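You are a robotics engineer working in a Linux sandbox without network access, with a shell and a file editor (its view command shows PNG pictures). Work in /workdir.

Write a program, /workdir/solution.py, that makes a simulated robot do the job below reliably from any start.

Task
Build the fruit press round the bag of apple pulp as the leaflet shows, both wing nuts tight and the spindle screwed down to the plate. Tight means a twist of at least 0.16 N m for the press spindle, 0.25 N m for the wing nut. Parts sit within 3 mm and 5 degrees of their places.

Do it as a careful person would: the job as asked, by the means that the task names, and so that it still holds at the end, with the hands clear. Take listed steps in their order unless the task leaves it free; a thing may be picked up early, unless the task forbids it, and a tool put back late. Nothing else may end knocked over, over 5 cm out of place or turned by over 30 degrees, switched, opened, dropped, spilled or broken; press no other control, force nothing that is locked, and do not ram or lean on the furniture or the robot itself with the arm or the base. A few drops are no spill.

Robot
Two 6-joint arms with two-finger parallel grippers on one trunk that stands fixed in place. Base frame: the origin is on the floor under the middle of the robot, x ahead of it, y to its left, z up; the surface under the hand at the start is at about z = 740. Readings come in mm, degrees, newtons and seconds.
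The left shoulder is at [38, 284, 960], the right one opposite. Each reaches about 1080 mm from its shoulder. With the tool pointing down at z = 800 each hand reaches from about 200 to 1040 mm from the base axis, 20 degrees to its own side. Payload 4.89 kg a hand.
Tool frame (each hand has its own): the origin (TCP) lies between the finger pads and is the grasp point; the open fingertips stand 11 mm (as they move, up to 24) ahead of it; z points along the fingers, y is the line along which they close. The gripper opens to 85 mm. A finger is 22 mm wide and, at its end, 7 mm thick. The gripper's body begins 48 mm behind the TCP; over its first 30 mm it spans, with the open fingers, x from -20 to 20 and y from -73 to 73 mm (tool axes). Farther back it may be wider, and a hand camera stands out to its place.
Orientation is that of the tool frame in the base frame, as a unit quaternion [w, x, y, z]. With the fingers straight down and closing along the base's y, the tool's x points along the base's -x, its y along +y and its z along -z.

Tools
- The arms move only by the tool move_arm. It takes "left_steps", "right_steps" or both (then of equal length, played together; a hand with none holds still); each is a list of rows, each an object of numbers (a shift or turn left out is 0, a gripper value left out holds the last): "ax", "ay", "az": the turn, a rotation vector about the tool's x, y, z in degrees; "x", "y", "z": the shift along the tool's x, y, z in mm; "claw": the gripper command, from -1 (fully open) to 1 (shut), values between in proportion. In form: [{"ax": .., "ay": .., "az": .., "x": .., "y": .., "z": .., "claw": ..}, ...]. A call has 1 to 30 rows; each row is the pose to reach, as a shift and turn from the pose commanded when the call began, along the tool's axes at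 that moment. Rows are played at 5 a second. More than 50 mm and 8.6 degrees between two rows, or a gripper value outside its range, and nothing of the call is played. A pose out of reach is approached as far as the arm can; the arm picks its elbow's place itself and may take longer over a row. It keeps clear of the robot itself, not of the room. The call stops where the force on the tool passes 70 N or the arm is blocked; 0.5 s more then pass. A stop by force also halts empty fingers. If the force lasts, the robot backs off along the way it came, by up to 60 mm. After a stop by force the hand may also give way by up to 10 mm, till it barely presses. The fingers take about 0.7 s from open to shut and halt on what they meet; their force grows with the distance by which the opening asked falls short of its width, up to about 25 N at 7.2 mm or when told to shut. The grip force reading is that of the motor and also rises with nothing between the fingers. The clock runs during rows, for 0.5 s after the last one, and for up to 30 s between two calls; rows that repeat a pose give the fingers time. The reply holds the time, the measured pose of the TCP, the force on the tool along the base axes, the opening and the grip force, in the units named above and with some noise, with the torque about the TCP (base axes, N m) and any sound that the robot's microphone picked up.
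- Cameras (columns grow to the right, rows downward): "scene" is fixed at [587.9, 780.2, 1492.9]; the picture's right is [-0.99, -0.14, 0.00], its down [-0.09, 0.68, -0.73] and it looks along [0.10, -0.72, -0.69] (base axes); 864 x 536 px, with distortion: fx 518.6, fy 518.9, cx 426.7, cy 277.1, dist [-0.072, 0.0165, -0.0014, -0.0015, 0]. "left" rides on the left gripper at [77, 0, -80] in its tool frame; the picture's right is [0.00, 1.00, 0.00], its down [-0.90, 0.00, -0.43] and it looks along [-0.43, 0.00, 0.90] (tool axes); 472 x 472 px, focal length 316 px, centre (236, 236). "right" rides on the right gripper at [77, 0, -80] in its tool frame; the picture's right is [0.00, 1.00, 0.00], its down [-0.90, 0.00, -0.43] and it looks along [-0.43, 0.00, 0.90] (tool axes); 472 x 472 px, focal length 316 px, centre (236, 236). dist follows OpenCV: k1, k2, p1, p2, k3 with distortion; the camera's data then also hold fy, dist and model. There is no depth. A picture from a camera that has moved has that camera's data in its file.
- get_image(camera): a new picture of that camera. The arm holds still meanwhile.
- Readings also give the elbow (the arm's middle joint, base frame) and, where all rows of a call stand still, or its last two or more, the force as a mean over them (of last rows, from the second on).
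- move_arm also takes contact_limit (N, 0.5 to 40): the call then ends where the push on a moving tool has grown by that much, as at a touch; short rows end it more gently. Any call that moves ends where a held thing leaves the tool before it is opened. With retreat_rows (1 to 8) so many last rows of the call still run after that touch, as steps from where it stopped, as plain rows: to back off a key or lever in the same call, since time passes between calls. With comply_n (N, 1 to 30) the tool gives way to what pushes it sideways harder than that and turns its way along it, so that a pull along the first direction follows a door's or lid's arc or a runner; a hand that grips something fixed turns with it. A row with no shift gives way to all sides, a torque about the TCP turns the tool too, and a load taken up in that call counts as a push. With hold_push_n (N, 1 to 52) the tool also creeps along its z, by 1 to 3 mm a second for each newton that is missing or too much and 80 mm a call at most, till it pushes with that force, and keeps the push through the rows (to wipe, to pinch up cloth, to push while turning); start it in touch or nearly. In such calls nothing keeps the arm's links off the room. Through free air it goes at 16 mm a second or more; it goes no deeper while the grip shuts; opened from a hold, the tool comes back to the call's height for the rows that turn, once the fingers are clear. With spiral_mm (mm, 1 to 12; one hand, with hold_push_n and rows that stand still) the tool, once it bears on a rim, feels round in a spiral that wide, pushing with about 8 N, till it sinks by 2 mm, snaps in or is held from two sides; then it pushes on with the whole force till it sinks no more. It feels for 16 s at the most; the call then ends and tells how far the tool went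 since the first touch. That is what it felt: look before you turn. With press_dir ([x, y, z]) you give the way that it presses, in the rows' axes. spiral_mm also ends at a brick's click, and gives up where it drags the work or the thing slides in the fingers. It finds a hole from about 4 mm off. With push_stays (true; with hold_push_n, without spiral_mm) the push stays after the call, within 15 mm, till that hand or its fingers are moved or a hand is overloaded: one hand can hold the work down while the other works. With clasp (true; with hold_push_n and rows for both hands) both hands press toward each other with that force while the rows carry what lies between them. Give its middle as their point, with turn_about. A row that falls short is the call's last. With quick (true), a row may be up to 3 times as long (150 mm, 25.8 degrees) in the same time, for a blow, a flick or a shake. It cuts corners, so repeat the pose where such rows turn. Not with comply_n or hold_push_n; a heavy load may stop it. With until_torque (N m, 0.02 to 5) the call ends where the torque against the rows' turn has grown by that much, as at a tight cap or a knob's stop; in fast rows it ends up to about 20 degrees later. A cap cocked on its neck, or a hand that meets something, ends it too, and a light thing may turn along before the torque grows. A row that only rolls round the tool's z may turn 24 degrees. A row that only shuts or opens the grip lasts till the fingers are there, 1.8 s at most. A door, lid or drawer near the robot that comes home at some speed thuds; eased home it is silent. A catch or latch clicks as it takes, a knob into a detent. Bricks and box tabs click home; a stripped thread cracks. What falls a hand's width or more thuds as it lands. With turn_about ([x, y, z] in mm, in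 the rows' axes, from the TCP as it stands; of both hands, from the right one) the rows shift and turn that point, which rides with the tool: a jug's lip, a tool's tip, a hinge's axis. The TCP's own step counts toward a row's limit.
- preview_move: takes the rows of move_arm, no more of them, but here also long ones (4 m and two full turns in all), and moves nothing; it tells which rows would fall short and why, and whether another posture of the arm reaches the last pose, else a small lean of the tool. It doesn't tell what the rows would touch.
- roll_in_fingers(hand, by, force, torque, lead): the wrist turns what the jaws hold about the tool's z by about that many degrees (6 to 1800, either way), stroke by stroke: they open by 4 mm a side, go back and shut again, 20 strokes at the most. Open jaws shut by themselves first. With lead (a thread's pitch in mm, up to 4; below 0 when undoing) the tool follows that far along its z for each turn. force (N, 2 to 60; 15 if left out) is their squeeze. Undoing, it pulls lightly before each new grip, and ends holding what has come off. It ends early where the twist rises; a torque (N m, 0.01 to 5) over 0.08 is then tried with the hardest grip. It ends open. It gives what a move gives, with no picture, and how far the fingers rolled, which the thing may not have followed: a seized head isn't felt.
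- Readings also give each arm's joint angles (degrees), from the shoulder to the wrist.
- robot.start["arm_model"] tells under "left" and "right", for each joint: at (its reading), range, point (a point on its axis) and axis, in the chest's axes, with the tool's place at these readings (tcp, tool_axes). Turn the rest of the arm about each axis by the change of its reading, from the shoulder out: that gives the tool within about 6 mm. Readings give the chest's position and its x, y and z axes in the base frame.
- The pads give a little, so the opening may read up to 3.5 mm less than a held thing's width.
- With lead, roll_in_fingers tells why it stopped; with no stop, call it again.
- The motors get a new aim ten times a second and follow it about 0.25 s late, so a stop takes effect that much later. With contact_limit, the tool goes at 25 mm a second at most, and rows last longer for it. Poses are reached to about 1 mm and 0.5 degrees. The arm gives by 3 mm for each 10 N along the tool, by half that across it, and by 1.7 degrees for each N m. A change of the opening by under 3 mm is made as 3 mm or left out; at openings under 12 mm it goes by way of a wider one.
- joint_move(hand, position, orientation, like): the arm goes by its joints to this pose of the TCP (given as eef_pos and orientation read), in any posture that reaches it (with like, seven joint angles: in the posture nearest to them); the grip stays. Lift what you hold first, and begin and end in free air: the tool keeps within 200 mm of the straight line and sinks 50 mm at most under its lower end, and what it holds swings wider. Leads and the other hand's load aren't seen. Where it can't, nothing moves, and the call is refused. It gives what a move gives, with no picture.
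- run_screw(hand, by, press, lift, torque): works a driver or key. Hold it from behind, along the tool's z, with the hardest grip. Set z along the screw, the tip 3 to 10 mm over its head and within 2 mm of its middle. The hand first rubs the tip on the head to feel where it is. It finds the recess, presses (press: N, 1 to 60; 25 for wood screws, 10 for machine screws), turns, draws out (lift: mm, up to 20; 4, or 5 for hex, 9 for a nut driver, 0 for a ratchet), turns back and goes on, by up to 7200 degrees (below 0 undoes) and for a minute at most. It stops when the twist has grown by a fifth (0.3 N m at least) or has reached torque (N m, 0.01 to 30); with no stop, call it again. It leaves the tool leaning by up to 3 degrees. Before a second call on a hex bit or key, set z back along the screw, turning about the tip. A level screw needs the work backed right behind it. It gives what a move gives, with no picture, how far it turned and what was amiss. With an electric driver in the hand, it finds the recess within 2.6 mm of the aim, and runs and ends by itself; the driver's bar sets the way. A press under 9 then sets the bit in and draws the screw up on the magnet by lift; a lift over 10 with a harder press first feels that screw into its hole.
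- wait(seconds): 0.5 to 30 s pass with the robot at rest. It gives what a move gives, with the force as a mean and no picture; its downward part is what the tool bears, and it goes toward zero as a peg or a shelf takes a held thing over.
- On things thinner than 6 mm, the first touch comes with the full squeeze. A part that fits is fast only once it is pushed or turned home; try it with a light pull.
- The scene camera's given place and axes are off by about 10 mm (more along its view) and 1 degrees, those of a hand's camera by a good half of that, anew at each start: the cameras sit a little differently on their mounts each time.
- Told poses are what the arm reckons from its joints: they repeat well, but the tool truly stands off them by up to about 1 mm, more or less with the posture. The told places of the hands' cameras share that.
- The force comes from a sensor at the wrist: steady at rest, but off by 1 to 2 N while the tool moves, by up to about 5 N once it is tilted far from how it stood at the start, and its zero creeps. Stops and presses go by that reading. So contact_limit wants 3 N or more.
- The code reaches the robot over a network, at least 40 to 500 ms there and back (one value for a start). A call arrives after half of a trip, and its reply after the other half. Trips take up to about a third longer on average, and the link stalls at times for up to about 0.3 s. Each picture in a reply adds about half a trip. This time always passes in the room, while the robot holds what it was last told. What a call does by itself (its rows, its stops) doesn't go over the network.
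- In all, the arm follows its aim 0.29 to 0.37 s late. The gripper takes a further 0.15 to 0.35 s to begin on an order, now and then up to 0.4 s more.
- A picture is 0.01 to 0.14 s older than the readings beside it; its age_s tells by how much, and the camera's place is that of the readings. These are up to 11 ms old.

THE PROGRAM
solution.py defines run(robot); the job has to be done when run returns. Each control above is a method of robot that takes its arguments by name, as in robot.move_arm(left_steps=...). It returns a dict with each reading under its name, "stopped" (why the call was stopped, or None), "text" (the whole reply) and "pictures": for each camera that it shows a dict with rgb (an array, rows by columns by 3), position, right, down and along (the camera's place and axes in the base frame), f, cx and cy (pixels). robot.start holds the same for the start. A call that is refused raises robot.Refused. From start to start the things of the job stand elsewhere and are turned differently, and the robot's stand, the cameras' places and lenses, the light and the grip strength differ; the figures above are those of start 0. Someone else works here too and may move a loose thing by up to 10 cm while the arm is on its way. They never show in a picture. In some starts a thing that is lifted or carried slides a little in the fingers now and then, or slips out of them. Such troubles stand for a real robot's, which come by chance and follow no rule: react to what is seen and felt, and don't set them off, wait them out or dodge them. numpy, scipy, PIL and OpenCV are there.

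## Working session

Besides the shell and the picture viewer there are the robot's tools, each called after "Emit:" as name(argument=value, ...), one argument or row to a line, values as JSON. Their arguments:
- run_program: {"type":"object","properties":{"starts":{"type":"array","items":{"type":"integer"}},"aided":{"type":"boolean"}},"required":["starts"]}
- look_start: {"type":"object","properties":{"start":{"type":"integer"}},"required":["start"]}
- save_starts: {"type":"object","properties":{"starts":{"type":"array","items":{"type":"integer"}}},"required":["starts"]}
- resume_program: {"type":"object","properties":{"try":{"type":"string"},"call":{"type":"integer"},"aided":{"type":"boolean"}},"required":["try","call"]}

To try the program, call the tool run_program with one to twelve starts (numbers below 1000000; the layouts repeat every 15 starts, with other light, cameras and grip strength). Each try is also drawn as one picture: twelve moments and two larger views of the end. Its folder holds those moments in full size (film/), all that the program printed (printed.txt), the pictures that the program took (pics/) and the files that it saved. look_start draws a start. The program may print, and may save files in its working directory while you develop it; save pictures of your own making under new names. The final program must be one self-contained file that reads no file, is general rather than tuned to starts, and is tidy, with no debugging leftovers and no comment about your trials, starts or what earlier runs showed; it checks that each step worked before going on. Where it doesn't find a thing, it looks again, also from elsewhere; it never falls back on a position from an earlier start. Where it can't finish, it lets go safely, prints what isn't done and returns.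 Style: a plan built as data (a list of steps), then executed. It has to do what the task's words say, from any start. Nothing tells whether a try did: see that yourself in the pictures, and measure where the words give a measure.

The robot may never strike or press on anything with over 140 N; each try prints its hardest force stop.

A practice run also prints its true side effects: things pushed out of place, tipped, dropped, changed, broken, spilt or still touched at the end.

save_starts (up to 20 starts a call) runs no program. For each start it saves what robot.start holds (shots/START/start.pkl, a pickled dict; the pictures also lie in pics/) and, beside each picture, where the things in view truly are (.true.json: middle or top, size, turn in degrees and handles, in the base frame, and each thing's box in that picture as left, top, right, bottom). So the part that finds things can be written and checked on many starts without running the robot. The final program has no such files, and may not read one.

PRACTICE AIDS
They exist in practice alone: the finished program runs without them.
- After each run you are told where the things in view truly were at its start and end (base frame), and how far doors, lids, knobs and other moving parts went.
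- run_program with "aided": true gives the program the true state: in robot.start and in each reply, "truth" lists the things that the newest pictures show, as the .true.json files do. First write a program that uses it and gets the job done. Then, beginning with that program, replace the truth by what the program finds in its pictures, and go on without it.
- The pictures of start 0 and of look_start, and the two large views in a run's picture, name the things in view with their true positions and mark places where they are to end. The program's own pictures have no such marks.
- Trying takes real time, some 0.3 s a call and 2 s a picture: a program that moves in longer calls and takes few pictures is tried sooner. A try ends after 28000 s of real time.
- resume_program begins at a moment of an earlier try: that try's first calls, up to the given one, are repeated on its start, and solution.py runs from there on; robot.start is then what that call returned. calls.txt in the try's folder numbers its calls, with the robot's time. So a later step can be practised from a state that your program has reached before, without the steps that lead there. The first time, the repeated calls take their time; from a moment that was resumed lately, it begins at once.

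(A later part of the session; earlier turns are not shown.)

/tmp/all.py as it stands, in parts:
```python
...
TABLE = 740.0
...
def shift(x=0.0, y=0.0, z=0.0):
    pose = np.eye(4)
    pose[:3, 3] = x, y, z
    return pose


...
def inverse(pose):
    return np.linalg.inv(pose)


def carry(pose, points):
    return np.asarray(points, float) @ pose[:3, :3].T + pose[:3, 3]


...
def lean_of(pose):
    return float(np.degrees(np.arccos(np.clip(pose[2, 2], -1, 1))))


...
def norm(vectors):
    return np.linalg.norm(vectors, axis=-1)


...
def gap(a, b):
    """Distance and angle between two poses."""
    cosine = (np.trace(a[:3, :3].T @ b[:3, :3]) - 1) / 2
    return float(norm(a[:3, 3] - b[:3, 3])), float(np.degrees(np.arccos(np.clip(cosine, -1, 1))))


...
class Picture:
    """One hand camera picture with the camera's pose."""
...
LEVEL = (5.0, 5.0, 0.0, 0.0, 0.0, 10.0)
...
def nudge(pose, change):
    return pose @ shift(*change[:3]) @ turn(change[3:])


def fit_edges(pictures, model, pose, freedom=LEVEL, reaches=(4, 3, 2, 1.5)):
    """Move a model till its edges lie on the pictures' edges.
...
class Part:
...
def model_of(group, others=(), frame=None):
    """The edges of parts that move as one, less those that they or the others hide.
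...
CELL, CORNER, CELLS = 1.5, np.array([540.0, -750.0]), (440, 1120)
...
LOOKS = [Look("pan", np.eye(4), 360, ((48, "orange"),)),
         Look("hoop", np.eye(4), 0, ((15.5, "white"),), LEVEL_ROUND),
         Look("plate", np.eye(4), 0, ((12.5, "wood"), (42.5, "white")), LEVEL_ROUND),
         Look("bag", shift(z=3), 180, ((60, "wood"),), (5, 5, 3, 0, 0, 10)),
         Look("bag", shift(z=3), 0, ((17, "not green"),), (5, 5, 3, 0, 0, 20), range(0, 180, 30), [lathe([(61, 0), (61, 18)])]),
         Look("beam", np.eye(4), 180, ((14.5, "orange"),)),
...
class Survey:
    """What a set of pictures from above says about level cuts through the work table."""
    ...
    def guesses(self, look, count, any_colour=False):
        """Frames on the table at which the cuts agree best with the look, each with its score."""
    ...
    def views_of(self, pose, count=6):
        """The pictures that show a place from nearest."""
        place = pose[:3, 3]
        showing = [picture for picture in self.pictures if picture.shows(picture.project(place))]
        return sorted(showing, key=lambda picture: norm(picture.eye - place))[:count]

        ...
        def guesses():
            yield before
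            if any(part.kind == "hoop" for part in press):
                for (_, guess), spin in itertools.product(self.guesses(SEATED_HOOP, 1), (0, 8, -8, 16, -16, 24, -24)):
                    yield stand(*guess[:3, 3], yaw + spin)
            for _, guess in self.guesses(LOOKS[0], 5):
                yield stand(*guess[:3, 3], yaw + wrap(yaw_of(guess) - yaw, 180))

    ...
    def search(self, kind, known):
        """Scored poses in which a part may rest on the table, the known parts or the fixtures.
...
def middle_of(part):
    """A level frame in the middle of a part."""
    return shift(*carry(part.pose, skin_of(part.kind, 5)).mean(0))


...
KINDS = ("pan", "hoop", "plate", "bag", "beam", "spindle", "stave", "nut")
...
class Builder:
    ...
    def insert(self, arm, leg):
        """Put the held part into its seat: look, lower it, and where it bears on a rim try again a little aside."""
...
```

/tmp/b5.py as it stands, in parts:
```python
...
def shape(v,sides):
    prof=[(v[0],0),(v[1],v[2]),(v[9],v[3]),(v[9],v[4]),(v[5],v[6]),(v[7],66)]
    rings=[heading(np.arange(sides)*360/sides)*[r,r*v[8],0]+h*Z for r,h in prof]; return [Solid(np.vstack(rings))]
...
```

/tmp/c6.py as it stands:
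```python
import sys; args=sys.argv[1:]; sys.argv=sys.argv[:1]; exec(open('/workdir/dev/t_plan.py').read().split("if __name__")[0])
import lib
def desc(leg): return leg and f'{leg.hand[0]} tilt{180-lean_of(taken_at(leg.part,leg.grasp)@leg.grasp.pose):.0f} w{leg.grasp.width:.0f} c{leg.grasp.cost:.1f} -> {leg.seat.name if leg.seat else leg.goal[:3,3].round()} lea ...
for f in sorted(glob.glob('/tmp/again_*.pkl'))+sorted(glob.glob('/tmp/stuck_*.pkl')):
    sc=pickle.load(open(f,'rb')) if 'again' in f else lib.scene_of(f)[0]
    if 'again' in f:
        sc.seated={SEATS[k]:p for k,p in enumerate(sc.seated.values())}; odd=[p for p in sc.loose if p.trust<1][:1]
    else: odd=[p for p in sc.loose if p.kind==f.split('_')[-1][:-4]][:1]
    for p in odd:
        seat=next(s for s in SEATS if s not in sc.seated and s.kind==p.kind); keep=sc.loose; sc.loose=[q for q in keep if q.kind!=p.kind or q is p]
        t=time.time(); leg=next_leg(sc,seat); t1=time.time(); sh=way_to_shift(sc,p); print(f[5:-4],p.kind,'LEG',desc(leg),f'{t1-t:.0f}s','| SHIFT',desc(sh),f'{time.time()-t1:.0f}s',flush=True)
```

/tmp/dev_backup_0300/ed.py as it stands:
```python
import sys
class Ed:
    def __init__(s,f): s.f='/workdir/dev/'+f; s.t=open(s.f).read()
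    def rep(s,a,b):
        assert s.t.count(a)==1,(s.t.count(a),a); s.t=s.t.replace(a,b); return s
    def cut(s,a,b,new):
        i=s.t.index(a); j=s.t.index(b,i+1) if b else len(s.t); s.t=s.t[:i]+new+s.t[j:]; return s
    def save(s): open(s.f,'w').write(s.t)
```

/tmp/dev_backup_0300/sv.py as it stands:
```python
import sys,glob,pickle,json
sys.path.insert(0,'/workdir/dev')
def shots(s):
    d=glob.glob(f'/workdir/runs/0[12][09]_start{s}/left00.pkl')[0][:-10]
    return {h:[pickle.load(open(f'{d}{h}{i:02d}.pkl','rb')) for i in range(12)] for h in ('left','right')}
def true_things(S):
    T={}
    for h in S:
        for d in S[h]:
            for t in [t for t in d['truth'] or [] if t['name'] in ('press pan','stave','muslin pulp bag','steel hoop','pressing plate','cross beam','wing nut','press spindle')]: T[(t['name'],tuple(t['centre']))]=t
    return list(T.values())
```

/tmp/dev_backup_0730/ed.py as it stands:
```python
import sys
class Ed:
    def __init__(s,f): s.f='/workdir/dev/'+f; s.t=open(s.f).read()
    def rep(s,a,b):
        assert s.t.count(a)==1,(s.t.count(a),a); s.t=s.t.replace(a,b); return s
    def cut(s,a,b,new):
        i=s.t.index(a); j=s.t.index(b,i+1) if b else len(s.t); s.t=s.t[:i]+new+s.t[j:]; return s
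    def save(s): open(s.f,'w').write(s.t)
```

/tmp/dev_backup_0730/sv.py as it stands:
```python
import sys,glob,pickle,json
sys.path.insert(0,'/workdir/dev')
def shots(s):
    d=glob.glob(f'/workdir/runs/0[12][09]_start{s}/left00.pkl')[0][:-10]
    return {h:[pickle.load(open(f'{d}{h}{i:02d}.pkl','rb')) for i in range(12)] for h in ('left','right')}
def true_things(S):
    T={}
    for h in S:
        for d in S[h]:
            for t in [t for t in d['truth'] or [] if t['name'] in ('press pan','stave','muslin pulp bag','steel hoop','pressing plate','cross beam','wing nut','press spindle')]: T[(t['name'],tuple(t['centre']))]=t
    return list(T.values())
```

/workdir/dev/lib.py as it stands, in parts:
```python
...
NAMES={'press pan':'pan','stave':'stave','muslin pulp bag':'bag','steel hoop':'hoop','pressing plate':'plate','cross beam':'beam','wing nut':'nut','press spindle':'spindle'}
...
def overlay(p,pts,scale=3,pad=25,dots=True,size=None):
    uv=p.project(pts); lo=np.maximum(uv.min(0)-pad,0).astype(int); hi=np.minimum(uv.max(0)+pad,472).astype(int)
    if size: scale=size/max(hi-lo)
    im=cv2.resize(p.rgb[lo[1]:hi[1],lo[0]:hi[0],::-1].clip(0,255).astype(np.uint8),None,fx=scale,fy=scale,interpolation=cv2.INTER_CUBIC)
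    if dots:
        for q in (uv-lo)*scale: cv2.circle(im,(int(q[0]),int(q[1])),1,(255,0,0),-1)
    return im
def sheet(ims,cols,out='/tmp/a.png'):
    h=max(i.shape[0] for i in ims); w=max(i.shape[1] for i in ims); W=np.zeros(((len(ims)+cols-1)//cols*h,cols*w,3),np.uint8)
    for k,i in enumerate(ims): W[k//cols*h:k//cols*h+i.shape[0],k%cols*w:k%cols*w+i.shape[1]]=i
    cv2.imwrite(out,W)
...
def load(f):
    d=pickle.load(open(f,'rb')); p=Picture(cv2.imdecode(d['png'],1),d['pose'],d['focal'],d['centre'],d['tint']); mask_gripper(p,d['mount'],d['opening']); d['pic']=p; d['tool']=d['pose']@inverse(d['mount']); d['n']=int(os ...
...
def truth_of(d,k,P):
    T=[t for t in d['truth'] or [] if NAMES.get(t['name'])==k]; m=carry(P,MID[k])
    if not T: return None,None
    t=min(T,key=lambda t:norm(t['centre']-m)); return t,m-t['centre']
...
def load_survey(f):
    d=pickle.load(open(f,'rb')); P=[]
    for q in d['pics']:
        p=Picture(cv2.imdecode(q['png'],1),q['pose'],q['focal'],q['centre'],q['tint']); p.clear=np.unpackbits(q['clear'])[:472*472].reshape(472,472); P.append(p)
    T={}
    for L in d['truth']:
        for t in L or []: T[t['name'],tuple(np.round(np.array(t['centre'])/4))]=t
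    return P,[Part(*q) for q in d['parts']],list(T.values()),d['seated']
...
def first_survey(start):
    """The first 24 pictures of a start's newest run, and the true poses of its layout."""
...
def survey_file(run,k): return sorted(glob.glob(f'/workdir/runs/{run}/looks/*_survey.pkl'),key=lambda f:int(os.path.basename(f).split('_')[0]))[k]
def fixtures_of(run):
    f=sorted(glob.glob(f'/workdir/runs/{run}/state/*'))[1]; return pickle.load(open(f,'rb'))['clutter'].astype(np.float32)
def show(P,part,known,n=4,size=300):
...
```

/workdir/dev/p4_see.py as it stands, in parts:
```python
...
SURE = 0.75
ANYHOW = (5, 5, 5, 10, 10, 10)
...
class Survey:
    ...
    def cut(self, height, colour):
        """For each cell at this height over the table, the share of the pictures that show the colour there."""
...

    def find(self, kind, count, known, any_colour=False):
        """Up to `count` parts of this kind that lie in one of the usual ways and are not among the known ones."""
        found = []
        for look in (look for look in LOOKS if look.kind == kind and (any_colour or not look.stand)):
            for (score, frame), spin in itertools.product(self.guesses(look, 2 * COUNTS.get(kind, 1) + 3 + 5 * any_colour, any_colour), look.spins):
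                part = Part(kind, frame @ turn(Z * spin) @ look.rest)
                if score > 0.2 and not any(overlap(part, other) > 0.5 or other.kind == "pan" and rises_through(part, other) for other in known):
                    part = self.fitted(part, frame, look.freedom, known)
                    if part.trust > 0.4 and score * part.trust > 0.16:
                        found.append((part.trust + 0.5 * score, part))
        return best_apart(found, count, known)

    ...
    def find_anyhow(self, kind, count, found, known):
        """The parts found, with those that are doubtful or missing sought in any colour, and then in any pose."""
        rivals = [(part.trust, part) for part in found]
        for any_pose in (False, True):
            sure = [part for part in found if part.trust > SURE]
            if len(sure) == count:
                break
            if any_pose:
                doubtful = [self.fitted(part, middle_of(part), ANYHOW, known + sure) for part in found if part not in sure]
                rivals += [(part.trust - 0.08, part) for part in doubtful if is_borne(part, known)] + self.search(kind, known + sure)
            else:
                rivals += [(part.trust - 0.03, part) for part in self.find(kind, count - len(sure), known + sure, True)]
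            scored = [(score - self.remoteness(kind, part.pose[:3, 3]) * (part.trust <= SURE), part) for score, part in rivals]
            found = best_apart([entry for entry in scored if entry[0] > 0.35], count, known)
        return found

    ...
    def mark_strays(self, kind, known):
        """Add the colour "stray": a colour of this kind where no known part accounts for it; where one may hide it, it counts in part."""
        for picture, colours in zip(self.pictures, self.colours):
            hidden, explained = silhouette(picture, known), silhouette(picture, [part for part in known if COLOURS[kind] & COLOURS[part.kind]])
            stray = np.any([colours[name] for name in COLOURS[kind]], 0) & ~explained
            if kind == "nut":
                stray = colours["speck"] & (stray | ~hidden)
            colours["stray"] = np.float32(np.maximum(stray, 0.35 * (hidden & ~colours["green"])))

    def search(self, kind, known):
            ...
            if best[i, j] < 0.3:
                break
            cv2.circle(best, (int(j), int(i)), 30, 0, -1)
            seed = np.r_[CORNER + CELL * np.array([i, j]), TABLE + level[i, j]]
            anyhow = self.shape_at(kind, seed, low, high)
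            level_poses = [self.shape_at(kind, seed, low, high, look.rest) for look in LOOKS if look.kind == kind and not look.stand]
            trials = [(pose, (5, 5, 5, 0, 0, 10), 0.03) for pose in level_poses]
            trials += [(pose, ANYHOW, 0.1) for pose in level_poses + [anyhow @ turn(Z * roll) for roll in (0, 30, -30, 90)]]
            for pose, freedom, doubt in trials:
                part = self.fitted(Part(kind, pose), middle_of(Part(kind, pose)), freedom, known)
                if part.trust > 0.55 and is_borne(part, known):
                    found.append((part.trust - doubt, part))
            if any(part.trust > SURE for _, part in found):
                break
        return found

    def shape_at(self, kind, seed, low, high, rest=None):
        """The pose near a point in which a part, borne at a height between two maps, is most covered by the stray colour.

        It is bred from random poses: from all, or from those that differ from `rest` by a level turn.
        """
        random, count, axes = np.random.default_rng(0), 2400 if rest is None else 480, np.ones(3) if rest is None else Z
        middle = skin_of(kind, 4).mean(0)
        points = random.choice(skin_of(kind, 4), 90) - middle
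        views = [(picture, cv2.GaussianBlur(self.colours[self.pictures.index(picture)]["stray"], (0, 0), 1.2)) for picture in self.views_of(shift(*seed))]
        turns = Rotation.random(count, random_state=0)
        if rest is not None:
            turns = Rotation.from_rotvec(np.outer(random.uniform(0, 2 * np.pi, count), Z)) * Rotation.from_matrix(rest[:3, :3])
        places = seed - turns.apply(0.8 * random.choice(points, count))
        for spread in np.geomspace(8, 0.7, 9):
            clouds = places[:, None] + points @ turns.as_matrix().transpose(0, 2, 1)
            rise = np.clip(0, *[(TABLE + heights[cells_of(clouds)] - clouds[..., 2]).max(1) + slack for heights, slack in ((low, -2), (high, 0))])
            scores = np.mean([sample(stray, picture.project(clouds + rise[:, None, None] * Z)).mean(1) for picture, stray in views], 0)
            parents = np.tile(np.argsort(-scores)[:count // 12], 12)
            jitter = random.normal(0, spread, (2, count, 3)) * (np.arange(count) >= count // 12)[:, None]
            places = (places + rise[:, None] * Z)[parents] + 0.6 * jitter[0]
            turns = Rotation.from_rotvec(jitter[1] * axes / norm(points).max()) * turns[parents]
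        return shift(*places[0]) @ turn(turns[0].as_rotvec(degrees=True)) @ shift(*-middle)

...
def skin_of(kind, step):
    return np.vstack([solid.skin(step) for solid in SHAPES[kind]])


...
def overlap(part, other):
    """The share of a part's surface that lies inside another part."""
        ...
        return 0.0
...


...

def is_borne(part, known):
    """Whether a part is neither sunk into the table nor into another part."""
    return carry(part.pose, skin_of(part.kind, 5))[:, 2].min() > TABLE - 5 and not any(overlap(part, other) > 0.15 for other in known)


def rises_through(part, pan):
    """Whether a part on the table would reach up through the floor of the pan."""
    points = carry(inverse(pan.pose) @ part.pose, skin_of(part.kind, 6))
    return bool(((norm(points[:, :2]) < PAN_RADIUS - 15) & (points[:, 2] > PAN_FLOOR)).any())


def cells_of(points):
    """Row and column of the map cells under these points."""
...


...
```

View /tmp/a.png

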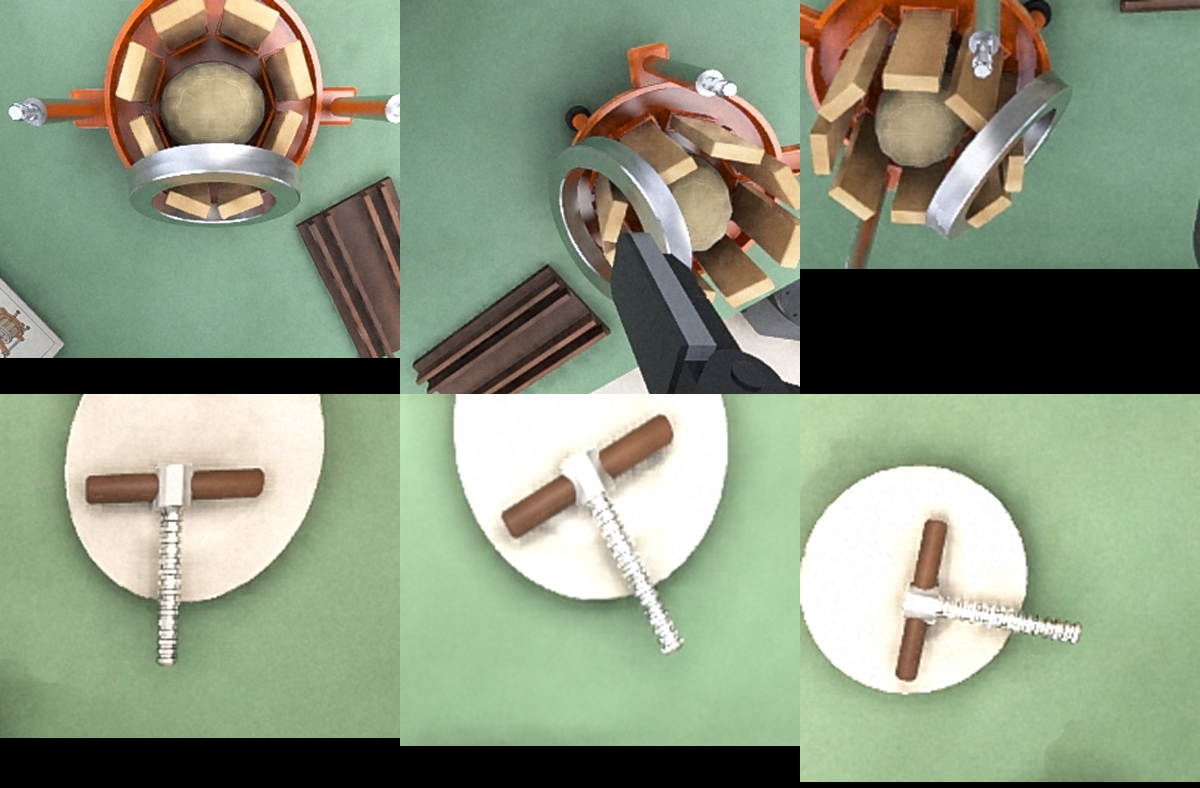

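```bash
cd /workdir/dev; python - <<'E'
from ed import Ed
Ed('p4_see.py').rep('''                    if part.trust > 0.4 and score * part.trust > 0.16:''','''                    if part.trust > 0.4 and score * part.trust > 0.16 and self.is_borne(part, []):''').rep('''for part in doubtful if is_borne(part, known)]''','''for part in doubtful if self.is_borne(part, known)]''').rep('''if part.trust > 0.55 and is_borne(part, known):''','''if part.trust > 0.55 and self.is_borne(part, known):''').cut('def is_borne(part, known):','def rises_through','').rep('''    def find(self, kind, count, known, any_colour=False):''','''    def is_borne(self, part, known):
        """Whether a part is sunk neither into the table nor into another part; a hoop that is sunk into a fixture is only the dish."""
        points = carry(part.pose, skin_of(part.kind, 5))
        dish = part.kind == "hoop" and (self.fixtures[cells_of(points)] > 0).mean() > 0.7 and points[:, 2].min() < TABLE + 10
        return points[:, 2].min() > TABLE - 5 and not dish and not any(overlap(part, other) > 0.15 for other in known)

    def find(self, kind, count, known, any_colour=False):''').save()
E
grep -n "is_borne" *.py | cut -c1-140
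OMP_NUM_THREADS=1 python t_again.py 030_start107:0:hoop:800:230:900 & OMP_NUM_THREADS=1 python t_again.py 030_start114:-1; wait
```

```text
p4_see.py:193:    def is_borne(self, part, known):
p4_see.py:207:                    if part.trust > 0.4 and score * part.trust > 0.16 and self.is_borne(part, []):
p4_see.py:226:                rivals += [(part.trust - 0.08, part) for part in doubtful if self.is_borne(part, known)] + self.search(kind, k
p4_see.py:300:                if part.trust > 0.55 and self.is_borne(part, known):
030_start114:-1 seated 14->14 missing 1 78s
030_start107:0:hoop:800:230:900 seated 9->9 missing 1 87s
```

```bash
cd /workdir/dev; grep -n "SURVEY\|TROUBLE" ../runs/030_start114/log.txt | tail -22 | cut -c1-170; cat > /tmp/m2.py <<'E'
import sys; sys.path.insert(0,'/workdir/dev')
from lib import *
import lib
run,k,kind=sys.argv[1].split(':')[:3]
P,parts,T,ns=load_survey(survey_file(run,int(k))); t=[t for t in T if NAMES.get(t['name'])==kind]
known=[p for p in parts if p.kind!=kind or p in parts[:ns+1]]
S=Survey(P,fixtures_of(run),None)
f0=S.fitted; s0=S.shape_at
def shape_at(kind,seed,low,high,rest=None):
    r=s0(kind,seed,low,high,rest)
    if rest is None: print('\nseed',seed.round(),'shape',middle_of(Part(kind,r))[:3,3].round(),round(lean_of(r)),end=' : ')
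    return r
def fitted(*a):
    p=f0(*a); tt,e=truth_of(dict(truth=T),kind,p.pose); print(f'{p.trust:.2f}/l{lean_of(p.pose):.0f}/e{norm(e):.0f}',end=' '); return p
S.fitted=fitted; S.shape_at=shape_at; print([(x['centre'],x['tilt']) for x in t][:3])
S.search(kind,known)
V=S.views_of(shift(*t[0]['centre']),3); ims=[]
for p in V:
    c=np.array(t[0]['centre']); pts=c+110*np.array([[1,1,0],[-1,-1,0],[1,-1,0],[-1,1,0]]); q=Picture(np.dstack([S.colours[P.index(p)]['stray']*255]*3),p.pose,p.focal,p.centre)
    ims+=[overlay(p,pts,pad=0,dots=False,size=250),overlay(q,pts,pad=0,dots=False,size=250)]
sheet(ims,6,f'/tmp/m2_{kind}.png')
E
OMP_NUM_THREADS=1 python /tmp/m2.py 030_start107:0:hoop > /tmp/o1.txt & OMP_NUM_THREADS=1 python /tmp/m2.py 030_start114:-1:spindle > /tmp/o2.txt; wait; cat /tmp/o1.txt; echo; cat /tmp/o2.txt; python -c "
import cv2,numpy as np
a,b=cv2.imread('/tmp/m2_hoop.png'),cv2.imread('/tmp/m2_spindle.png'); w=min(a.shape[1],b.shape[1]); cv2.imwrite('/tmp/a.png',np.vstack([a[:,:w],b[:,:w]]))"
```

```text
219:  1234 SURVEY missing 0 cpu 509.68 pan(811,255,801) bea(811,251,928,t0.66,l6) nut(644,-35,749) nut(881,-194,749) spi(951,-103,817)
226:  1288 TROUBLE the beam has left the fingers | send < play < _dropping < insert < carry_out < fit
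227:  1376 SURVEY missing 0 cpu 593.04 pan(811,255,801) bea(811,250,926,t0.67,l172) nut(644,-35,749) nut(881,-193,749) spi(951,-103,817)
234:  1426 TROUBLE the left arm did not get where it was sent | move < travel < _dropping < set_down < carry_out < uncover < fit
236:  1521 SURVEY missing 0 cpu 622.47 pan(811,254,801) nut(644,-35,749) nut(881,-193,749) spi(951,-103,817)
336:  2175 TROUBLE the spindle was let go for practice | _dropping < insert < carry_out < fit
337:  2271 SURVEY missing 1 cpu 713.21 pan(811,255,801)
338:  2390 SURVEY missing 1 cpu 814.67 pan(811,256,801)
339:  2511 SURVEY missing 1 cpu 925.03 pan(811,255,801)
346:  2570 TROUBLE no spindle is to be had | fit
347:  2656 SURVEY missing 1 cpu 1050.26 pan(872,389,801)
348:  2774 SURVEY missing 1 cpu 1192.52 pan(872,389,801)
349:  2890 SURVEY missing 1 cpu 1345.41 pan(872,389,801)
355:  2955 TROUBLE no spindle is to be had | fit
356:  3045 SURVEY missing 1 cpu 1422.76 pan(836,244,801)
357:  3160 SURVEY missing 1 cpu 1512.7 pan(836,244,801)
358:  3275 SURVEY missing 1 cpu 1619.59 pan(836,244,801)
365:  3338 TROUBLE no spindle is to be had | fit
366:  3425 SURVEY missing 1 cpu 1755.73 pan(863,349,801)
367:  3540 SURVEY missing 1 cpu 1836.65 pan(863,350,801)
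368:  3658 SURVEY missing 1 cpu 1998.35 pan(863,349,801)
375:  3722 TROUBLE no spindle is to be had | fit
[([817.0, 247.0, 848.0], 58)]

seed [1077.   98.  794.] shape [1130.  103.  796.] 118 : 0.28/l0/e331 0.28/l4/e331 0.22/l117/e351 0.21/l117/e350 0.22/l117/e351 0.22/l117/e351 
seed [1094.  -46.  794.] shape [1151.  -44.  804.] 91 : 0.31/l0/e417 0.31/l3/e417 0.22/l89/e457 0.21/l89/e453 0.21/l89/e456 0.22/l89/e457 
seed [1082.   52.  794.] shape [1134.  103.  795.] 59 : 0.25/l0/e368 0.26/l2/e366 0.16/l60/e350 0.17/l60/e351 0.17/l60/e351 0.16/l60/e351 
seed [1140.  654.  806.] shape [1165.  711.  775.] 149 : 0.14/l0/e495 0.13/l5/e499 0.27/l148/e578 0.24/l150/e578 0.23/l149/e578 0.26/l148/e578 
seed [801. 219. 890.] shape [829. 230. 848.] 64 : 0.26/l0/e87 0.25/l1/e88 0.28/l63/e21 0.30/l63/e21 0.28/l63/e21 0.30/l63/e21 
seed [765. -78. 758.] shape [818. -95. 755.] 10 : 0.50/l0/e357 0.49/l0/e357 0.50/l0/e357 0.50/l0/e357 0.50/l0/e357 0.50/l0/e357 
seed [ 783. -141.  758.] shape [813. -97. 768.] 24 : 0.50/l0/e357 0.50/l0/e357 0.38/l13/e355 0.37/l13/e355 0.37/l13/e355 0.38/l13/e355 
seed [846. 210. 878.] shape [803. 247. 860.] 121 : 0.24/l0/e80 0.25/l2/e80 0.34/l121/e18 0.34/l121/e17 0.33/l121/e18 0.36/l121/e17 
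seed [796. -42. 758.] shape [813. -97. 762.] 162 : 0.50/l0/e357 0.49/l1/e357 0.43/l170/e353 0.43/l170/e353 0.42/l168/e352 0.43/l170/e353 
seed [ 852. -142.  746.] shape [815. -88. 799.] 105 : 0.50/l0/e357 0.49/l0/e357 0.09/l107/e339 0.09/l107/e339 0.09/l107/e339 0.09/l109/e339 
[([811.0, 29.0, 765.0], 102)]

seed [1056.  166.  794.] shape [1093.  180.  781.] 136 : 0.19/l0/e340 0.32/l87/e332 0.20/l7/e338 0.33/l99/e334 0.31/l140/e331 0.34/l131/e337 0.30/l139/e328 0.30/l146/e333 
seed [732. 584. 758.] shape [735. 543. 751.] 95 : 0.26/l0/e493 0.29/l87/e503 0.23/l0/e493 0.28/l100/e502 0.34/l120/e504 0.24/l105/e497 0.23/l94/e497 0.29/l91/e500 
seed [1048.   44.  794.] shape [1085.   38.  785.] 135 : 0.27/l0/e293 0.29/l87/e292 0.28/l10/e290 0.30/l89/e289 0.29/l135/e295 0.38/l130/e292 0.31/l141/e288 0.34/l145/e286 
seed [998. 393. 926.] shape [1019.  382.  928.] 115 : 0.28/l0/e445 0.33/l87/e412 0.32/l2/e445 0.34/l92/e411 0.23/l110/e434 0.27/l114/e435 0.26/l123/e439 0.33/l120/e435 
seed [996. 348. 938.] shape [1046.  348.  930.] 83 : 0.24/l0/e420 0.27/l87/e432 0.24/l4/e422 0.29/l86/e431 0.29/l86/e421 0.26/l86/e421 0.28/l80/e420 0.33/l93/e423 
seed [1074.  336.  794.] shape [1113.  333.  778.] 130 : 0.23/l0/e427 0.19/l87/e457 0.24/l4/e428 0.19/l69/e451 0.29/l133/e442 0.26/l125/e444 0.28/l133/e442 0.26/l136/e439 
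seed [714.  12. 758.] shape [748.  12. 772.] 150 : 0.21/l0/e65 0.15/l87/e43 0.21/l3/e64 0.18/l73/e45 0.15/l160/e69 0.15/l133/e64 0.19/l122/e59 0.24/l150/e68 
seed [ 916. -106.  794.] shape [ 938. -104.  776.] 146 : 0.14/l0/e173 0.17/l87/e213 0.14/l4/e175 0.18/l98/e212 0.25/l152/e179 0.20/l154/e183 0.28/l150/e173 0.23/l146/e181 
seed [ 998. -118.  746.] shape [973. -98. 769.] 145 : 0.11/l0/e190 0.21/l87/e194 0.12/l8/e194 0.23/l90/e193 0.17/l135/e188 0.13/l139/e191 0.15/l144/e192 0.09/l137/e188 
seed [1060.  224.  794.] shape [1093.  190.  783.] 157 : 0.19/l0/e339 0.24/l87/e340 0.22/l5/e342 0.25/l87/e336 0.31/l170/e325 0.32/l174/e321 0.31/l161/e329 0.29/l149/e343 
```

View /tmp/a.png

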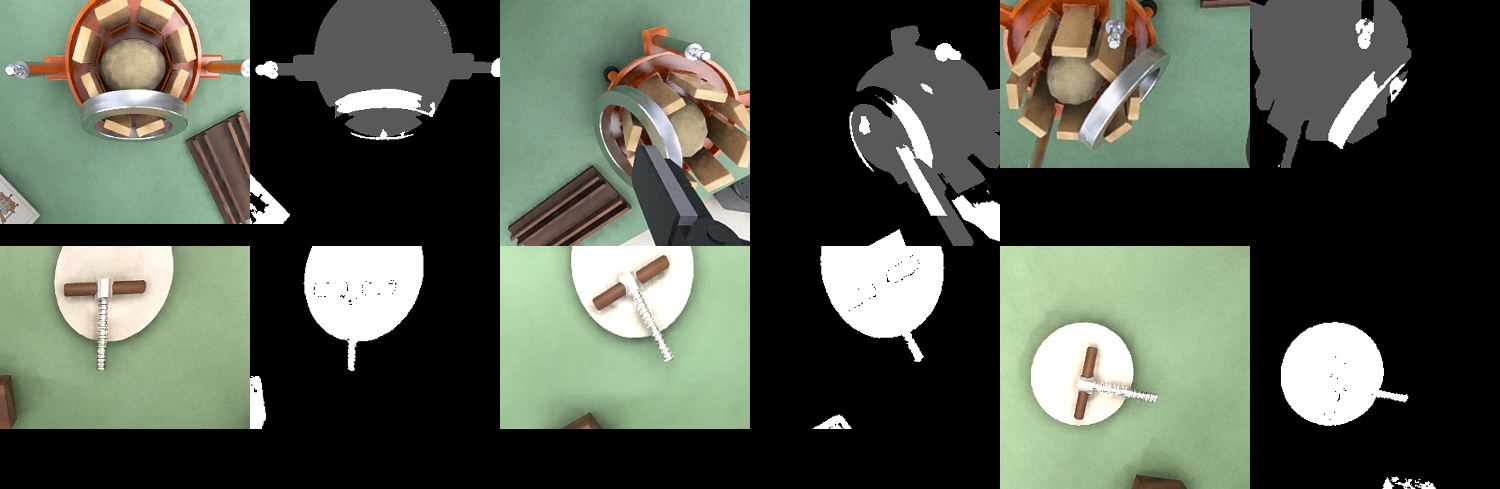

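```bash
cd /workdir/dev; python - <<'E'
from ed import Ed
Ed('p4_see.py').rep('''            if kind == "nut":
                stray = colours["speck"]''','''            if kind in ("nut", "spindle"):
                stray = colours["speck"]''').rep('''        found = []
        for _ in range(10):
            i, j''','''        found = []
        for _ in range(10):
            i, j''').cut('''            for pose, freedom, doubt in trials:''','''    def shape_at(self''','''            for pose, freedom, doubt in trials:
                part = self.settled(Part(kind, pose), freedom, known)
                found += [(part.trust - doubt, part)] * self.is_borne(part, known)
            if any(part.trust > SURE for _, part in found):
                break
        for _, part in sorted(found, key=lambda entry: -entry[0])[:3] * all(part.trust < 0.6 for _, part in found):
            part = self.shaken(part, known)
            found.append((part.trust - 0.1, part))
        return [(score, part) for score, part in found if part.trust > 0.55]

    def settled(self, part, freedom, known):
        """The part as moved onto its edges, and onto the bare table if it comes that near to it."""
        part = self.fitted(part, middle_of(part), freedom, known)
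        points = carry(part.pose, skin_of(part.kind, 2))
        clearance = points[:, 2].min() - TABLE
        if abs(clearance) < 5 and not self.fixtures[cells_of(points)].any():
            part.pose = shift(z=-clearance) @ part.pose
        return part

    def shaken(self, part, known):
        """The best fit that comes of starting anew, again and again, a little off the best one so far."""
        random = np.random.default_rng(0)
        for _ in range(24):
            frame = middle_of(part)
            rival = self.settled(Part(part.kind, nudge(frame, random.normal(0, 7, 6)) @ inverse(frame) @ part.pose), ANYHOW, known)
            if rival.trust > part.trust and self.is_borne(rival, known):
                part = rival
        return part

''').rep('''doubtful = [self.fitted(part, middle_of(part), ANYHOW, known + sure) for''','''doubtful = [self.settled(part, ANYHOW, known + sure) for''').rep('''        return points[:, 2].min() > TABLE - 5 and not dish and''','''        return bool(points[:, 2].min() > TABLE - 5) and not dish and''').save()
E
OMP_NUM_THREADS=1 python /tmp/m2.py 030_start107:0:hoop > /tmp/o1.txt & OMP_NUM_THREADS=1 python /tmp/m2.py 030_start114:-1:spindle > /tmp/o2.txt; wait; cat /tmp/o1.txt | cut -c1-1500; echo; cat /tmp/o2.txt | cut -c1-1500
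```

```text
[([817.0, 247.0, 848.0], 58)]

seed [1077.   98.  794.] shape [1130.  103.  796.] 118 : 0.28/l0/e331 0.28/l4/e331 0.22/l117/e351 0.21/l117/e350 0.22/l117/e351 0.22/l117/e351 
seed [1094.  -46.  794.] shape [1151.  -44.  804.] 91 : 0.31/l0/e417 0.31/l3/e417 0.22/l89/e457 0.21/l89/e453 0.21/l89/e456 0.22/l89/e457 
seed [1082.   52.  794.] shape [1134.  103.  795.] 59 : 0.25/l0/e368 0.26/l2/e366 0.16/l60/e350 0.17/l60/e351 0.17/l60/e351 0.16/l60/e351 
seed [1140.  654.  806.] shape [1165.  711.  775.] 149 : 0.14/l0/e495 0.13/l5/e499 0.27/l148/e578 0.24/l150/e578 0.23/l149/e578 0.26/l148/e578 
seed [801. 219. 890.] shape [829. 230. 848.] 64 : 0.26/l0/e87 0.25/l1/e88 0.28/l63/e21 0.30/l63/e21 0.28/l63/e21 0.30/l63/e21 
seed [765. -78. 758.] shape [818. -95. 755.] 10 : 0.50/l0/e357 0.49/l0/e357 0.50/l0/e357 0.50/l0/e357 0.50/l0/e357 0.50/l0/e357 
seed [ 783. -141.  758.] shape [813. -97. 768.] 24 : 0.50/l0/e357 0.50/l0/e357 0.38/l13/e355 0.37/l13/e355 0.37/l13/e355 0.38/l13/e355 
seed [846. 210. 878.] shape [803. 247. 860.] 121 : 0.24/l0/e80 0.25/l2/e80 0.34/l121/e18 0.34/l121/e17 0.33/l121/e18 0.36/l121/e17 
seed [796. -42. 758.] shape [813. -97. 762.] 162 : 0.50/l0/e357 0.49/l1/e357 0.43/l170/e353 0.43/l170/e353 0.42/l168/e352 0.43/l170/e353 
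seed [ 852. -142.  746.] shape [815. -88. 799.] 105 : 0.50/l0/e357 0.49/l0/e357 0.09/l107/e339 0.09/l107/e339 0.09/l107/e339 0.09/l109/e339 0.49/l1/e357 0.38/l11/e353 0.21/l11/e359 0.49/l1/e357 0.49/l0/e357 0.50/l1/e357 0.49/l1/e357 0.40/l10/e354 0.18/l1/e348 0.39/l6/e357 0.36/l13/e355 0.28/l11/e349 0.34/l3/e356 0.24/l13/e347 0.40/l6/e357 0.30/l12/e352 0.49/l0/e357 0.50/l2/e357 0.20/l8/e354 0.50/l1/e357 0.50/l1/e357 0.37/l13/e355 0.39/l7/e354 0.22/l2/e350 0.49/l1/e357 0.38/l11/e353 0.22/l12/e359 0.49/l1/e357 0.49/l1/e357 0.50/l1/e357 0.50/l1/e357 0.39/l10/e354 0.18/l3/e347 0.38/l7/e357 0.36/l13/e355 0.28/l11/e349 0.35/l3/e356 0.23/l13/e347 0.37/l8/e357 0.30/l13/e351 0.49/l1/e357 0.50/l2/e357 0.21/l8/e354 0.50/l1/e357 0.49/l1/e357 0.37/l13/e355 0.40/l5/e355 0.21/l2/e350 0.49/l1/e357 0.39/l10/e353 0.22/l12/e358 0.49/l1/e357 0.50/l1/e357 0.49/l0/e357 0.50/l0/e357 0.40/l10/e354 0.17/l3/e347 0.39/l6/e357 0.36/l13/e355 0.29/l11/e349 0.35/l3/e357 0.23/l13/e347 0.37/l8/e356 0.29/l12/e351 0.49/l0/e357 0.51/l2/e357 0.19/l3/e354 0.49/l1/e357 0.49/l1/e357 0.37/l13/e356 0.43/l1/e356 0.20/l2/e350 

[([811.0, 29.0, 765.0], 102)]

seed [828.  33. 770.] shape [792.  21. 753.] 114 : 0.31/l0/e13 0.63/l87/e11 0.33/l9/e16 0.77/l102/e1 0.77/l102/e1 0.76/l104/e1 0.77/l103/e1 0.52/l109/e1 
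```

```bash
cd /workdir/dev; python - <<'E'
import sys; sys.path.insert(0,'/workdir/dev')
from lib import *
F=fixtures_of('030_start107'); p=Part('hoop',shift(815,-97,740)); pts=carry(p.pose,skin_of('hoop',5)); print((F[cells_of(pts)]>0).mean())
ims=[]
for r in ('030_start107','030_start114','030_start101','030_start102'):
    F=fixtures_of(r); ims.append(cv2.applyColorMap(np.uint8(np.clip(F*4,0,255)),cv2.COLORMAP_JET)[::-1,::-1][::2,::2].copy())
sheet(ims,2)
E
```

```text
0.4354005167958656
```

View /tmp/a.png

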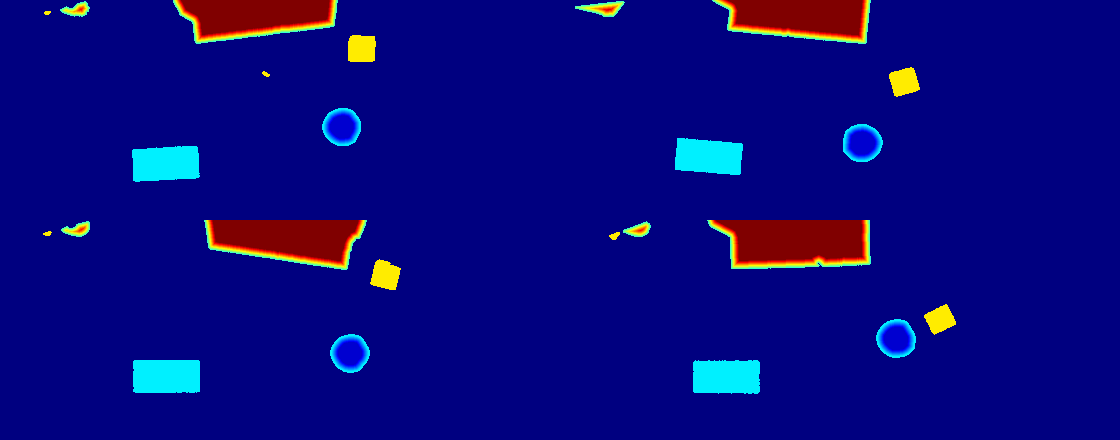

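```bash
cd /workdir/dev; python - <<'E'
from ed import Ed
Ed('p4_see.py').cut('''        points = carry(part.pose, skin_of(part.kind, 5))
        dish =''','''    def find(self, kind''','''        skin = skin_of(part.kind, 5)
        clearance = float(carry(part.pose, skin)[:, 2].min() - TABLE)
        dish = part.kind == "hoop" and clearance < 10 and (self.fixtures[cells_of(carry(part.pose, 0.6 * skin))] > 0).mean() > 0.8
        return clearance > -5 and not dish and not any(overlap(part, other) > 0.15 for other in known)

''').save()
E
grep -n -B3 "let go for practice" ../runs/030_start107/log.txt | cut -c1-160 | tail -5
OMP_NUM_THREADS=1 python /tmp/m2.py 030_start107:0:hoop | tail -1 | cut -c1-2000 & OMP_NUM_THREADS=1 python t_again.py 030_start114:-1; wait
```

```text
134-   552    #69 part hoop share 0.76 d [0.7, 0.3, -0.1] a [0.1, 0.1, 1.0] ERR [1.0, 0.4, -0.1] tilt 0.1/0
135-   557    gripped 21.6 of 20 at [0.5, 0.2, -0.4] F [-0.8, 0.0, 0.4]
136-   565 INJECTED hoop row 21 of 22 [757.7, 236.5, 931.8] from pan 53.25
137:   565 TROUBLE the hoop was let go for practice | _dropping < insert < carry_out < fit
030_start114:-1 seated 14->14 missing 0 42s | spindle [791.  22. 760.] up[-0.11 -0.97 -0.2 ] t0.77 ERR[ 1. -1. -0.] tilt102
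seed [ 852. -142.  746.] shape [815. -88. 799.] 105 : 0.50/l0/e357 0.49/l0/e357 0.09/l107/e339 0.09/l107/e339 0.09/l107/e339 0.09/l109/e339 0.36/l7/e422 0.36/l11/e420 0.30/l14/e414 0.36/l17/e425 0.34/l18/e431 0.38/l26/e430 0.40/l38/e425 0.34/l3/e421 0.34/l16/e435 0.40/l31/e423 0.34/l25/e425 0.34/l17/e435 0.34/l18/e422 0.30/l14/e423 0.38/l30/e426 0.30/l12/e426 0.36/l18/e434 0.33/l22/e431 0.30/l16/e416 0.32/l19/e426 0.34/l17/e420 0.33/l21/e419 0.38/l19/e422 0.31/l16/e414 0.36/l122/e19 0.29/l113/e11 0.25/l118/e34 0.27/l129/e19 0.41/l119/e11 0.35/l122/e20 0.27/l129/e15 0.30/l113/e5 0.26/l110/e9 0.35/l124/e23 0.29/l115/e16 0.24/l104/e11 0.26/l114/e15 0.31/l112/e20 0.25/l127/e21 0.30/l113/e18 0.31/l108/e16 0.29/l114/e15 0.28/l119/e30 0.60/l121/e3 0.34/l112/e7 0.39/l118/e12 0.31/l128/e10 0.36/l121/e20 0.29/l4/e330 0.26/l7/e336 0.25/l6/e320 0.31/l16/e327 0.29/l12/e329 0.27/l22/e325 0.29/l33/e326 0.30/l12/e332 0.24/l12/e339 0.28/l25/e321 0.28/l17/e322 0.28/l6/e331 0.29/l15/e328 0.22/l13/e323 0.26/l31/e325 0.28/l9/e326 0.28/l6/e330 0.29/l17/e328 0.26/l15/e314 0.29/l23/e327 0.31/l12/e328 0.28/l13/e319 0.24/l15/e331 0.18/l10/e311 
```

```bash
cd /workdir/dev; ls /tmp/again_*.pkl /tmp/stuck_*.pkl; OMP_NUM_THREADS=1 python t_again.py 030_start107:0:hoop:758:236:900; mkdir -p /tmp/old; for f in /tmp/again_*.pkl /tmp/stuck_*.pkl; do case $f in *030_start107_0*|*030_start114_-1*) ;; *) mv $f /tmp/old/;; esac; done; OMP_NUM_THREADS=1 python /tmp/c6.py
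```

```text
/tmp/again_027_start38_12.pkl
/tmp/again_027_start38_15.pkl
/tmp/again_027_start38_17.pkl
/tmp/again_027_start38_9.pkl
/tmp/again_030_start107_0.pkl
/tmp/again_030_start114_-1.pkl
030_start107:0:hoop:758:236:900 seated 9->9 missing 0 112s | hoop [815. 247. 850.] up[ 0.85  0.11 -0.52] t0.60 ERR[-2. -1.  2.] tilt58
again_030_start107_0 hoop LEG None 5s | SHIFT l tilt0 w22 c0.6 -> [903. 345. 801.] lean121 2s
again_030_start114_-1 spindle LEG None 1s | SHIFT l tilt0 w35 c2.1 -> [937. 179. 769.] lean102 4sls: cannot access '/tmp/stuck_*.pkl': No such file or directory
mv: cannot stat '/tmp/stuck_*.pkl': No such file or directory
```

```bash
cd /workdir/dev; export OMP_NUM_THREADS=1; (python t_first.py 1 100 105 108 43 110 114 > /tmp/o1.txt 2>&1 &  python t_first.py 1 101 102 104 107 45 47 > /tmp/o2.txt 2>&1; wait); cat /tmp/o1.txt /tmp/o2.txt
```

```text
100 pan60 hoo73 pla58 bag66 bea67 spi77 sta60,69!4,83!4 nut65!4 76s
105 pan47 hoo71 pla79 bag66 bea79 spi84 sta70 nut59 69s
108 pan66 hoo83 pla52 bag72 bea44 spi58 sta80 nut69 75s
43 pan65 hoo89 pla76 bag62 beaMISS spi69 sta69 nut64 76s
110 pan66 hoo60 pla77 bag58 bea62 spi74 sta66 nut68 75s
114 pan66 hoo83 pla66 bag79 bea67 spi68 sta81 nut81 61s
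101 pan75 hoo75 pla67 bag68 bea61 spi86 sta72 nut83 75s
102 pan78 hoo83 pla76 bag65 bea67 spi76 sta80 nut70 69s
104 pan77 hoo84 pla63 bag76 bea77 spi75 sta78 nut84 74s
107 pan74 hoo89 pla57 bag64 bea64 spi71 sta75 nut76 74s
45 pan55 hoo88 pla73 bag67 bea80 spi79 sta78 nut69 71s
47 pan71 hoo77 pla64 bag67 bea70 spi70 sta73 nut71 66s
```

```bash
cd /workdir/dev; cat > /tmp/m3.py <<'E'
import sys; sys.path.insert(0,'/workdir/dev')
from lib import *
import lib
ims=[]
for s in map(int,sys.argv[1:]):
    P,T=first_survey(s); tb=[t for t in T if t.kind=='beam'][0]
    S=Survey(P,np.zeros(CELLS,np.float32)); known=[t for t in T if t.kind!='beam']
    p=S.fitted(Part('beam',tb.pose),tb.pose,LEVEL,known); m=model_of([p],known)
    each=[fit_edges([v],m,p.pose,LEVEL,(3,2,1.5)) for v in S.views_of(p.pose)]
    G=S.guesses(LOOKS[5],2)
    print(s,round(p.trust,2),(p.pose-tb.pose)[:3,3],[(round(sh,2),(q-p.pose)[:2,3].round(1).tolist()) for q,sh in each],[(round(float(g[0]),2),round(norm((g[1]-tb.pose)[:2,3]))) for g in G])
    ims+=show(P,p,known,3,420)
sheet(ims,3)
E
OMP_NUM_THREADS=1 python /tmp/m3.py 108 43
```

```text
108 0.44 [ 0.66 -1.51  0.  ] [(0.91, [-0.3, 0.1]), (0.9, [0.1, -1.2]), (0.94, [-1.9, 0.6]), (0.95, [1.5, 1.4]), (0.86, [-2.4, -0.8]), (0.95, [1.9, 0.2])] [(0.79, 0), (0.21, 433)]
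43 0.85 [ 1.4  -0.01  0.  ] [(0.85, [0.2, -0.1]), (0.9, [0.1, 0.4]), (0.85, [-0.4, -1.6]), (0.88, [-0.3, -0.8]), (0.86, [-0.1, 0.8]), (0.87, [-0.2, -0.2])] [(0.23, 643), (0.23, 675)]
```

View /tmp/a.png

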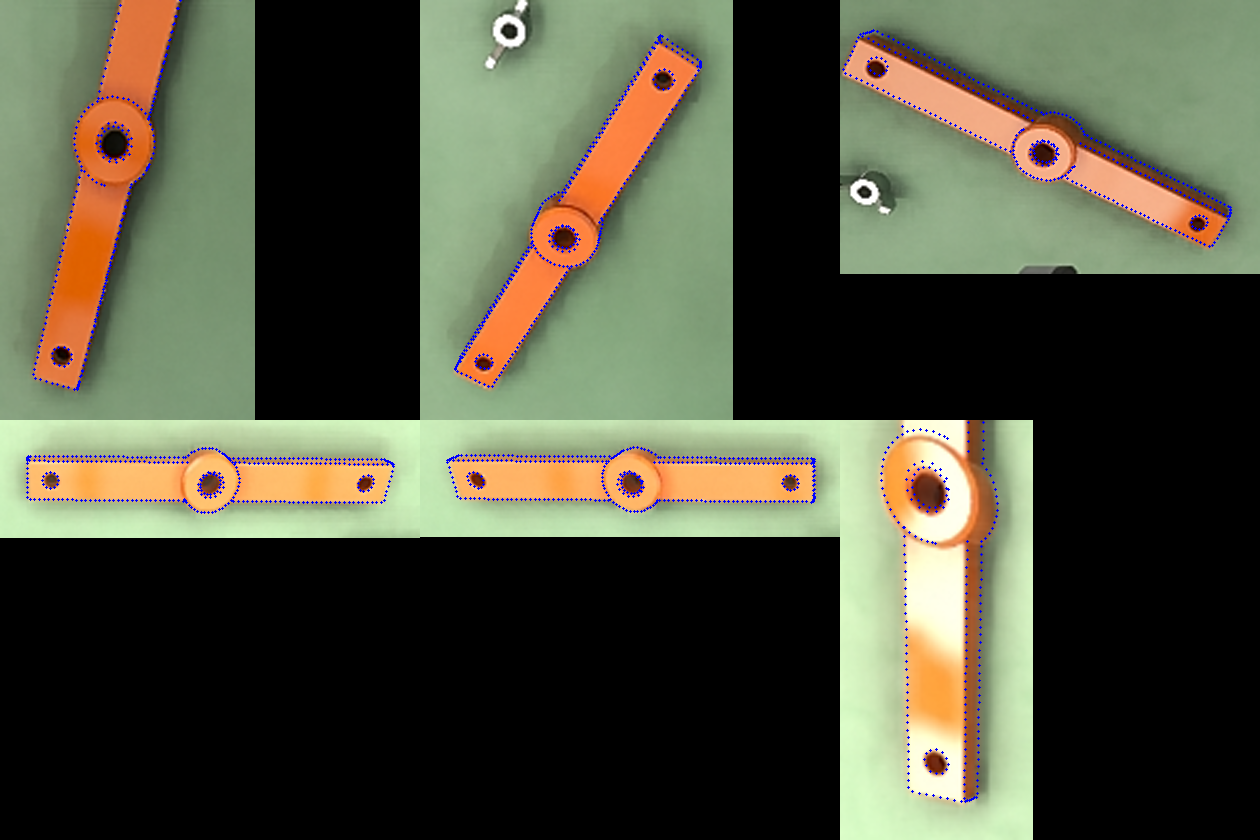

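```bash
cd /workdir/dev; cat > /tmp/m4.py <<'E'
import sys; sys.path.insert(0,'/workdir/dev')
from lib import *
import lib,copy
def aligned(S,part,known,sig):
    frame=middle_of(part); model=model_of([part],known,frame); views=[]
    for v in S.views_of(frame):
        pose,_=fit_edges([v],model,frame,(sig,sig,0,0,0,0),(3,2)); v=copy.copy(v); v.pose=frame@inverse(pose)@v.pose; views.append(v)
    return fit_edges(views,model,frame,(1,1,0,0,0,1),(1.5,))[1]
R=[]
for s in map(int,sys.argv[1:]):
    P,T=first_survey(s); S=Survey(P,np.zeros(CELLS,np.float32))
    for kind in KINDS[1:]:
        mine=[t for t in T if t.kind==kind]
        for t in mine[:2]:
            known=[q for q in T if q is not t]; p=S.fitted(t,middle_of(t),(5,5,5*(kind in('stave','bag')),0,0,10),known); R.append((kind,1,p.trust,aligned(S,p,known,1),aligned(S,p,known,.3)))
        known=[q for q in T if q.kind!=kind]
        for look in [l for l in LOOKS if l.kind==kind and not l.stand]:
            for sc,f in S.guesses(look,len(mine)+3,True):
                p=Part(kind,f@look.rest)
                if any(overlap(p,o)>0.15 for o in T) or any(gap(middle_of(p),middle_of(o))[0]<40 for o in mine): continue
                p=S.fitted(p,f,look.freedom,T); R.append((kind,0,p.trust,aligned(S,p,T,1),aligned(S,p,T,.3)))
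pickle.dump(R,open(f'/tmp/m4_{sys.argv[1]}.pkl','wb'))
E
export OMP_NUM_THREADS=1; (python /tmp/m4.py 108 105 43 &  python /tmp/m4.py 100 110 45; wait); python - <<'E'
import pickle,numpy as np
R=pickle.load(open('/tmp/m4_108.pkl','rb'))+pickle.load(open('/tmp/m4_100.pkl','rb'))
for k in sorted({r[0] for r in R}):
    T=np.array([r[2:] for r in R if r[0]==k and r[1]]); F=np.array([r[2:] for r in R if r[0]==k and not r[1]]).reshape(-1,3)
    print(k,'true min',T.min(0).round(2),'med',np.median(T,0).round(2),'| false n',len(F),'max',F.max(0).round(2) if len(F) else'','p80',np.percentile(F,80,axis=0).round(2) if len(F) else'')
E
```

```text
bag true min [0.59 0.65 0.62] med [0.65 0.7  0.68] | false n 42 max [0.36 0.36 0.34] p80 [0.26 0.28 0.27]
beam true min [0.44 0.82 0.73] med [0.73 0.88 0.87] | false n 18 max [0.38 0.45 0.49] p80 [0.33 0.43 0.38]
hoop true min [0.61 0.81 0.77] med [0.78 0.9  0.88] | false n 13 max [0.57 0.6  0.58] p80 [0.48 0.53 0.51]
nut true min [0.58 0.65 0.64] med [0.69 0.81 0.78] | false n 10 max [0.39 0.39 0.39] p80 [0.34 0.35 0.34]
plate true min [0.52 0.8  0.68] med [0.75 0.82 0.8 ] | false n 17 max [0.24 0.27 0.24] p80 [0.19 0.21 0.2 ]
spindle true min [0.58 0.78 0.68] med [0.75 0.81 0.81] | false n 31 max [0.34 0.37 0.36] p80 [0.33 0.33 0.32]
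stave true min [0.69 0.86 0.86] med [0.84 0.9  0.89] | false n 120 max [0.75 0.79 0.78] p80 [0.43 0.45 0.43]
```

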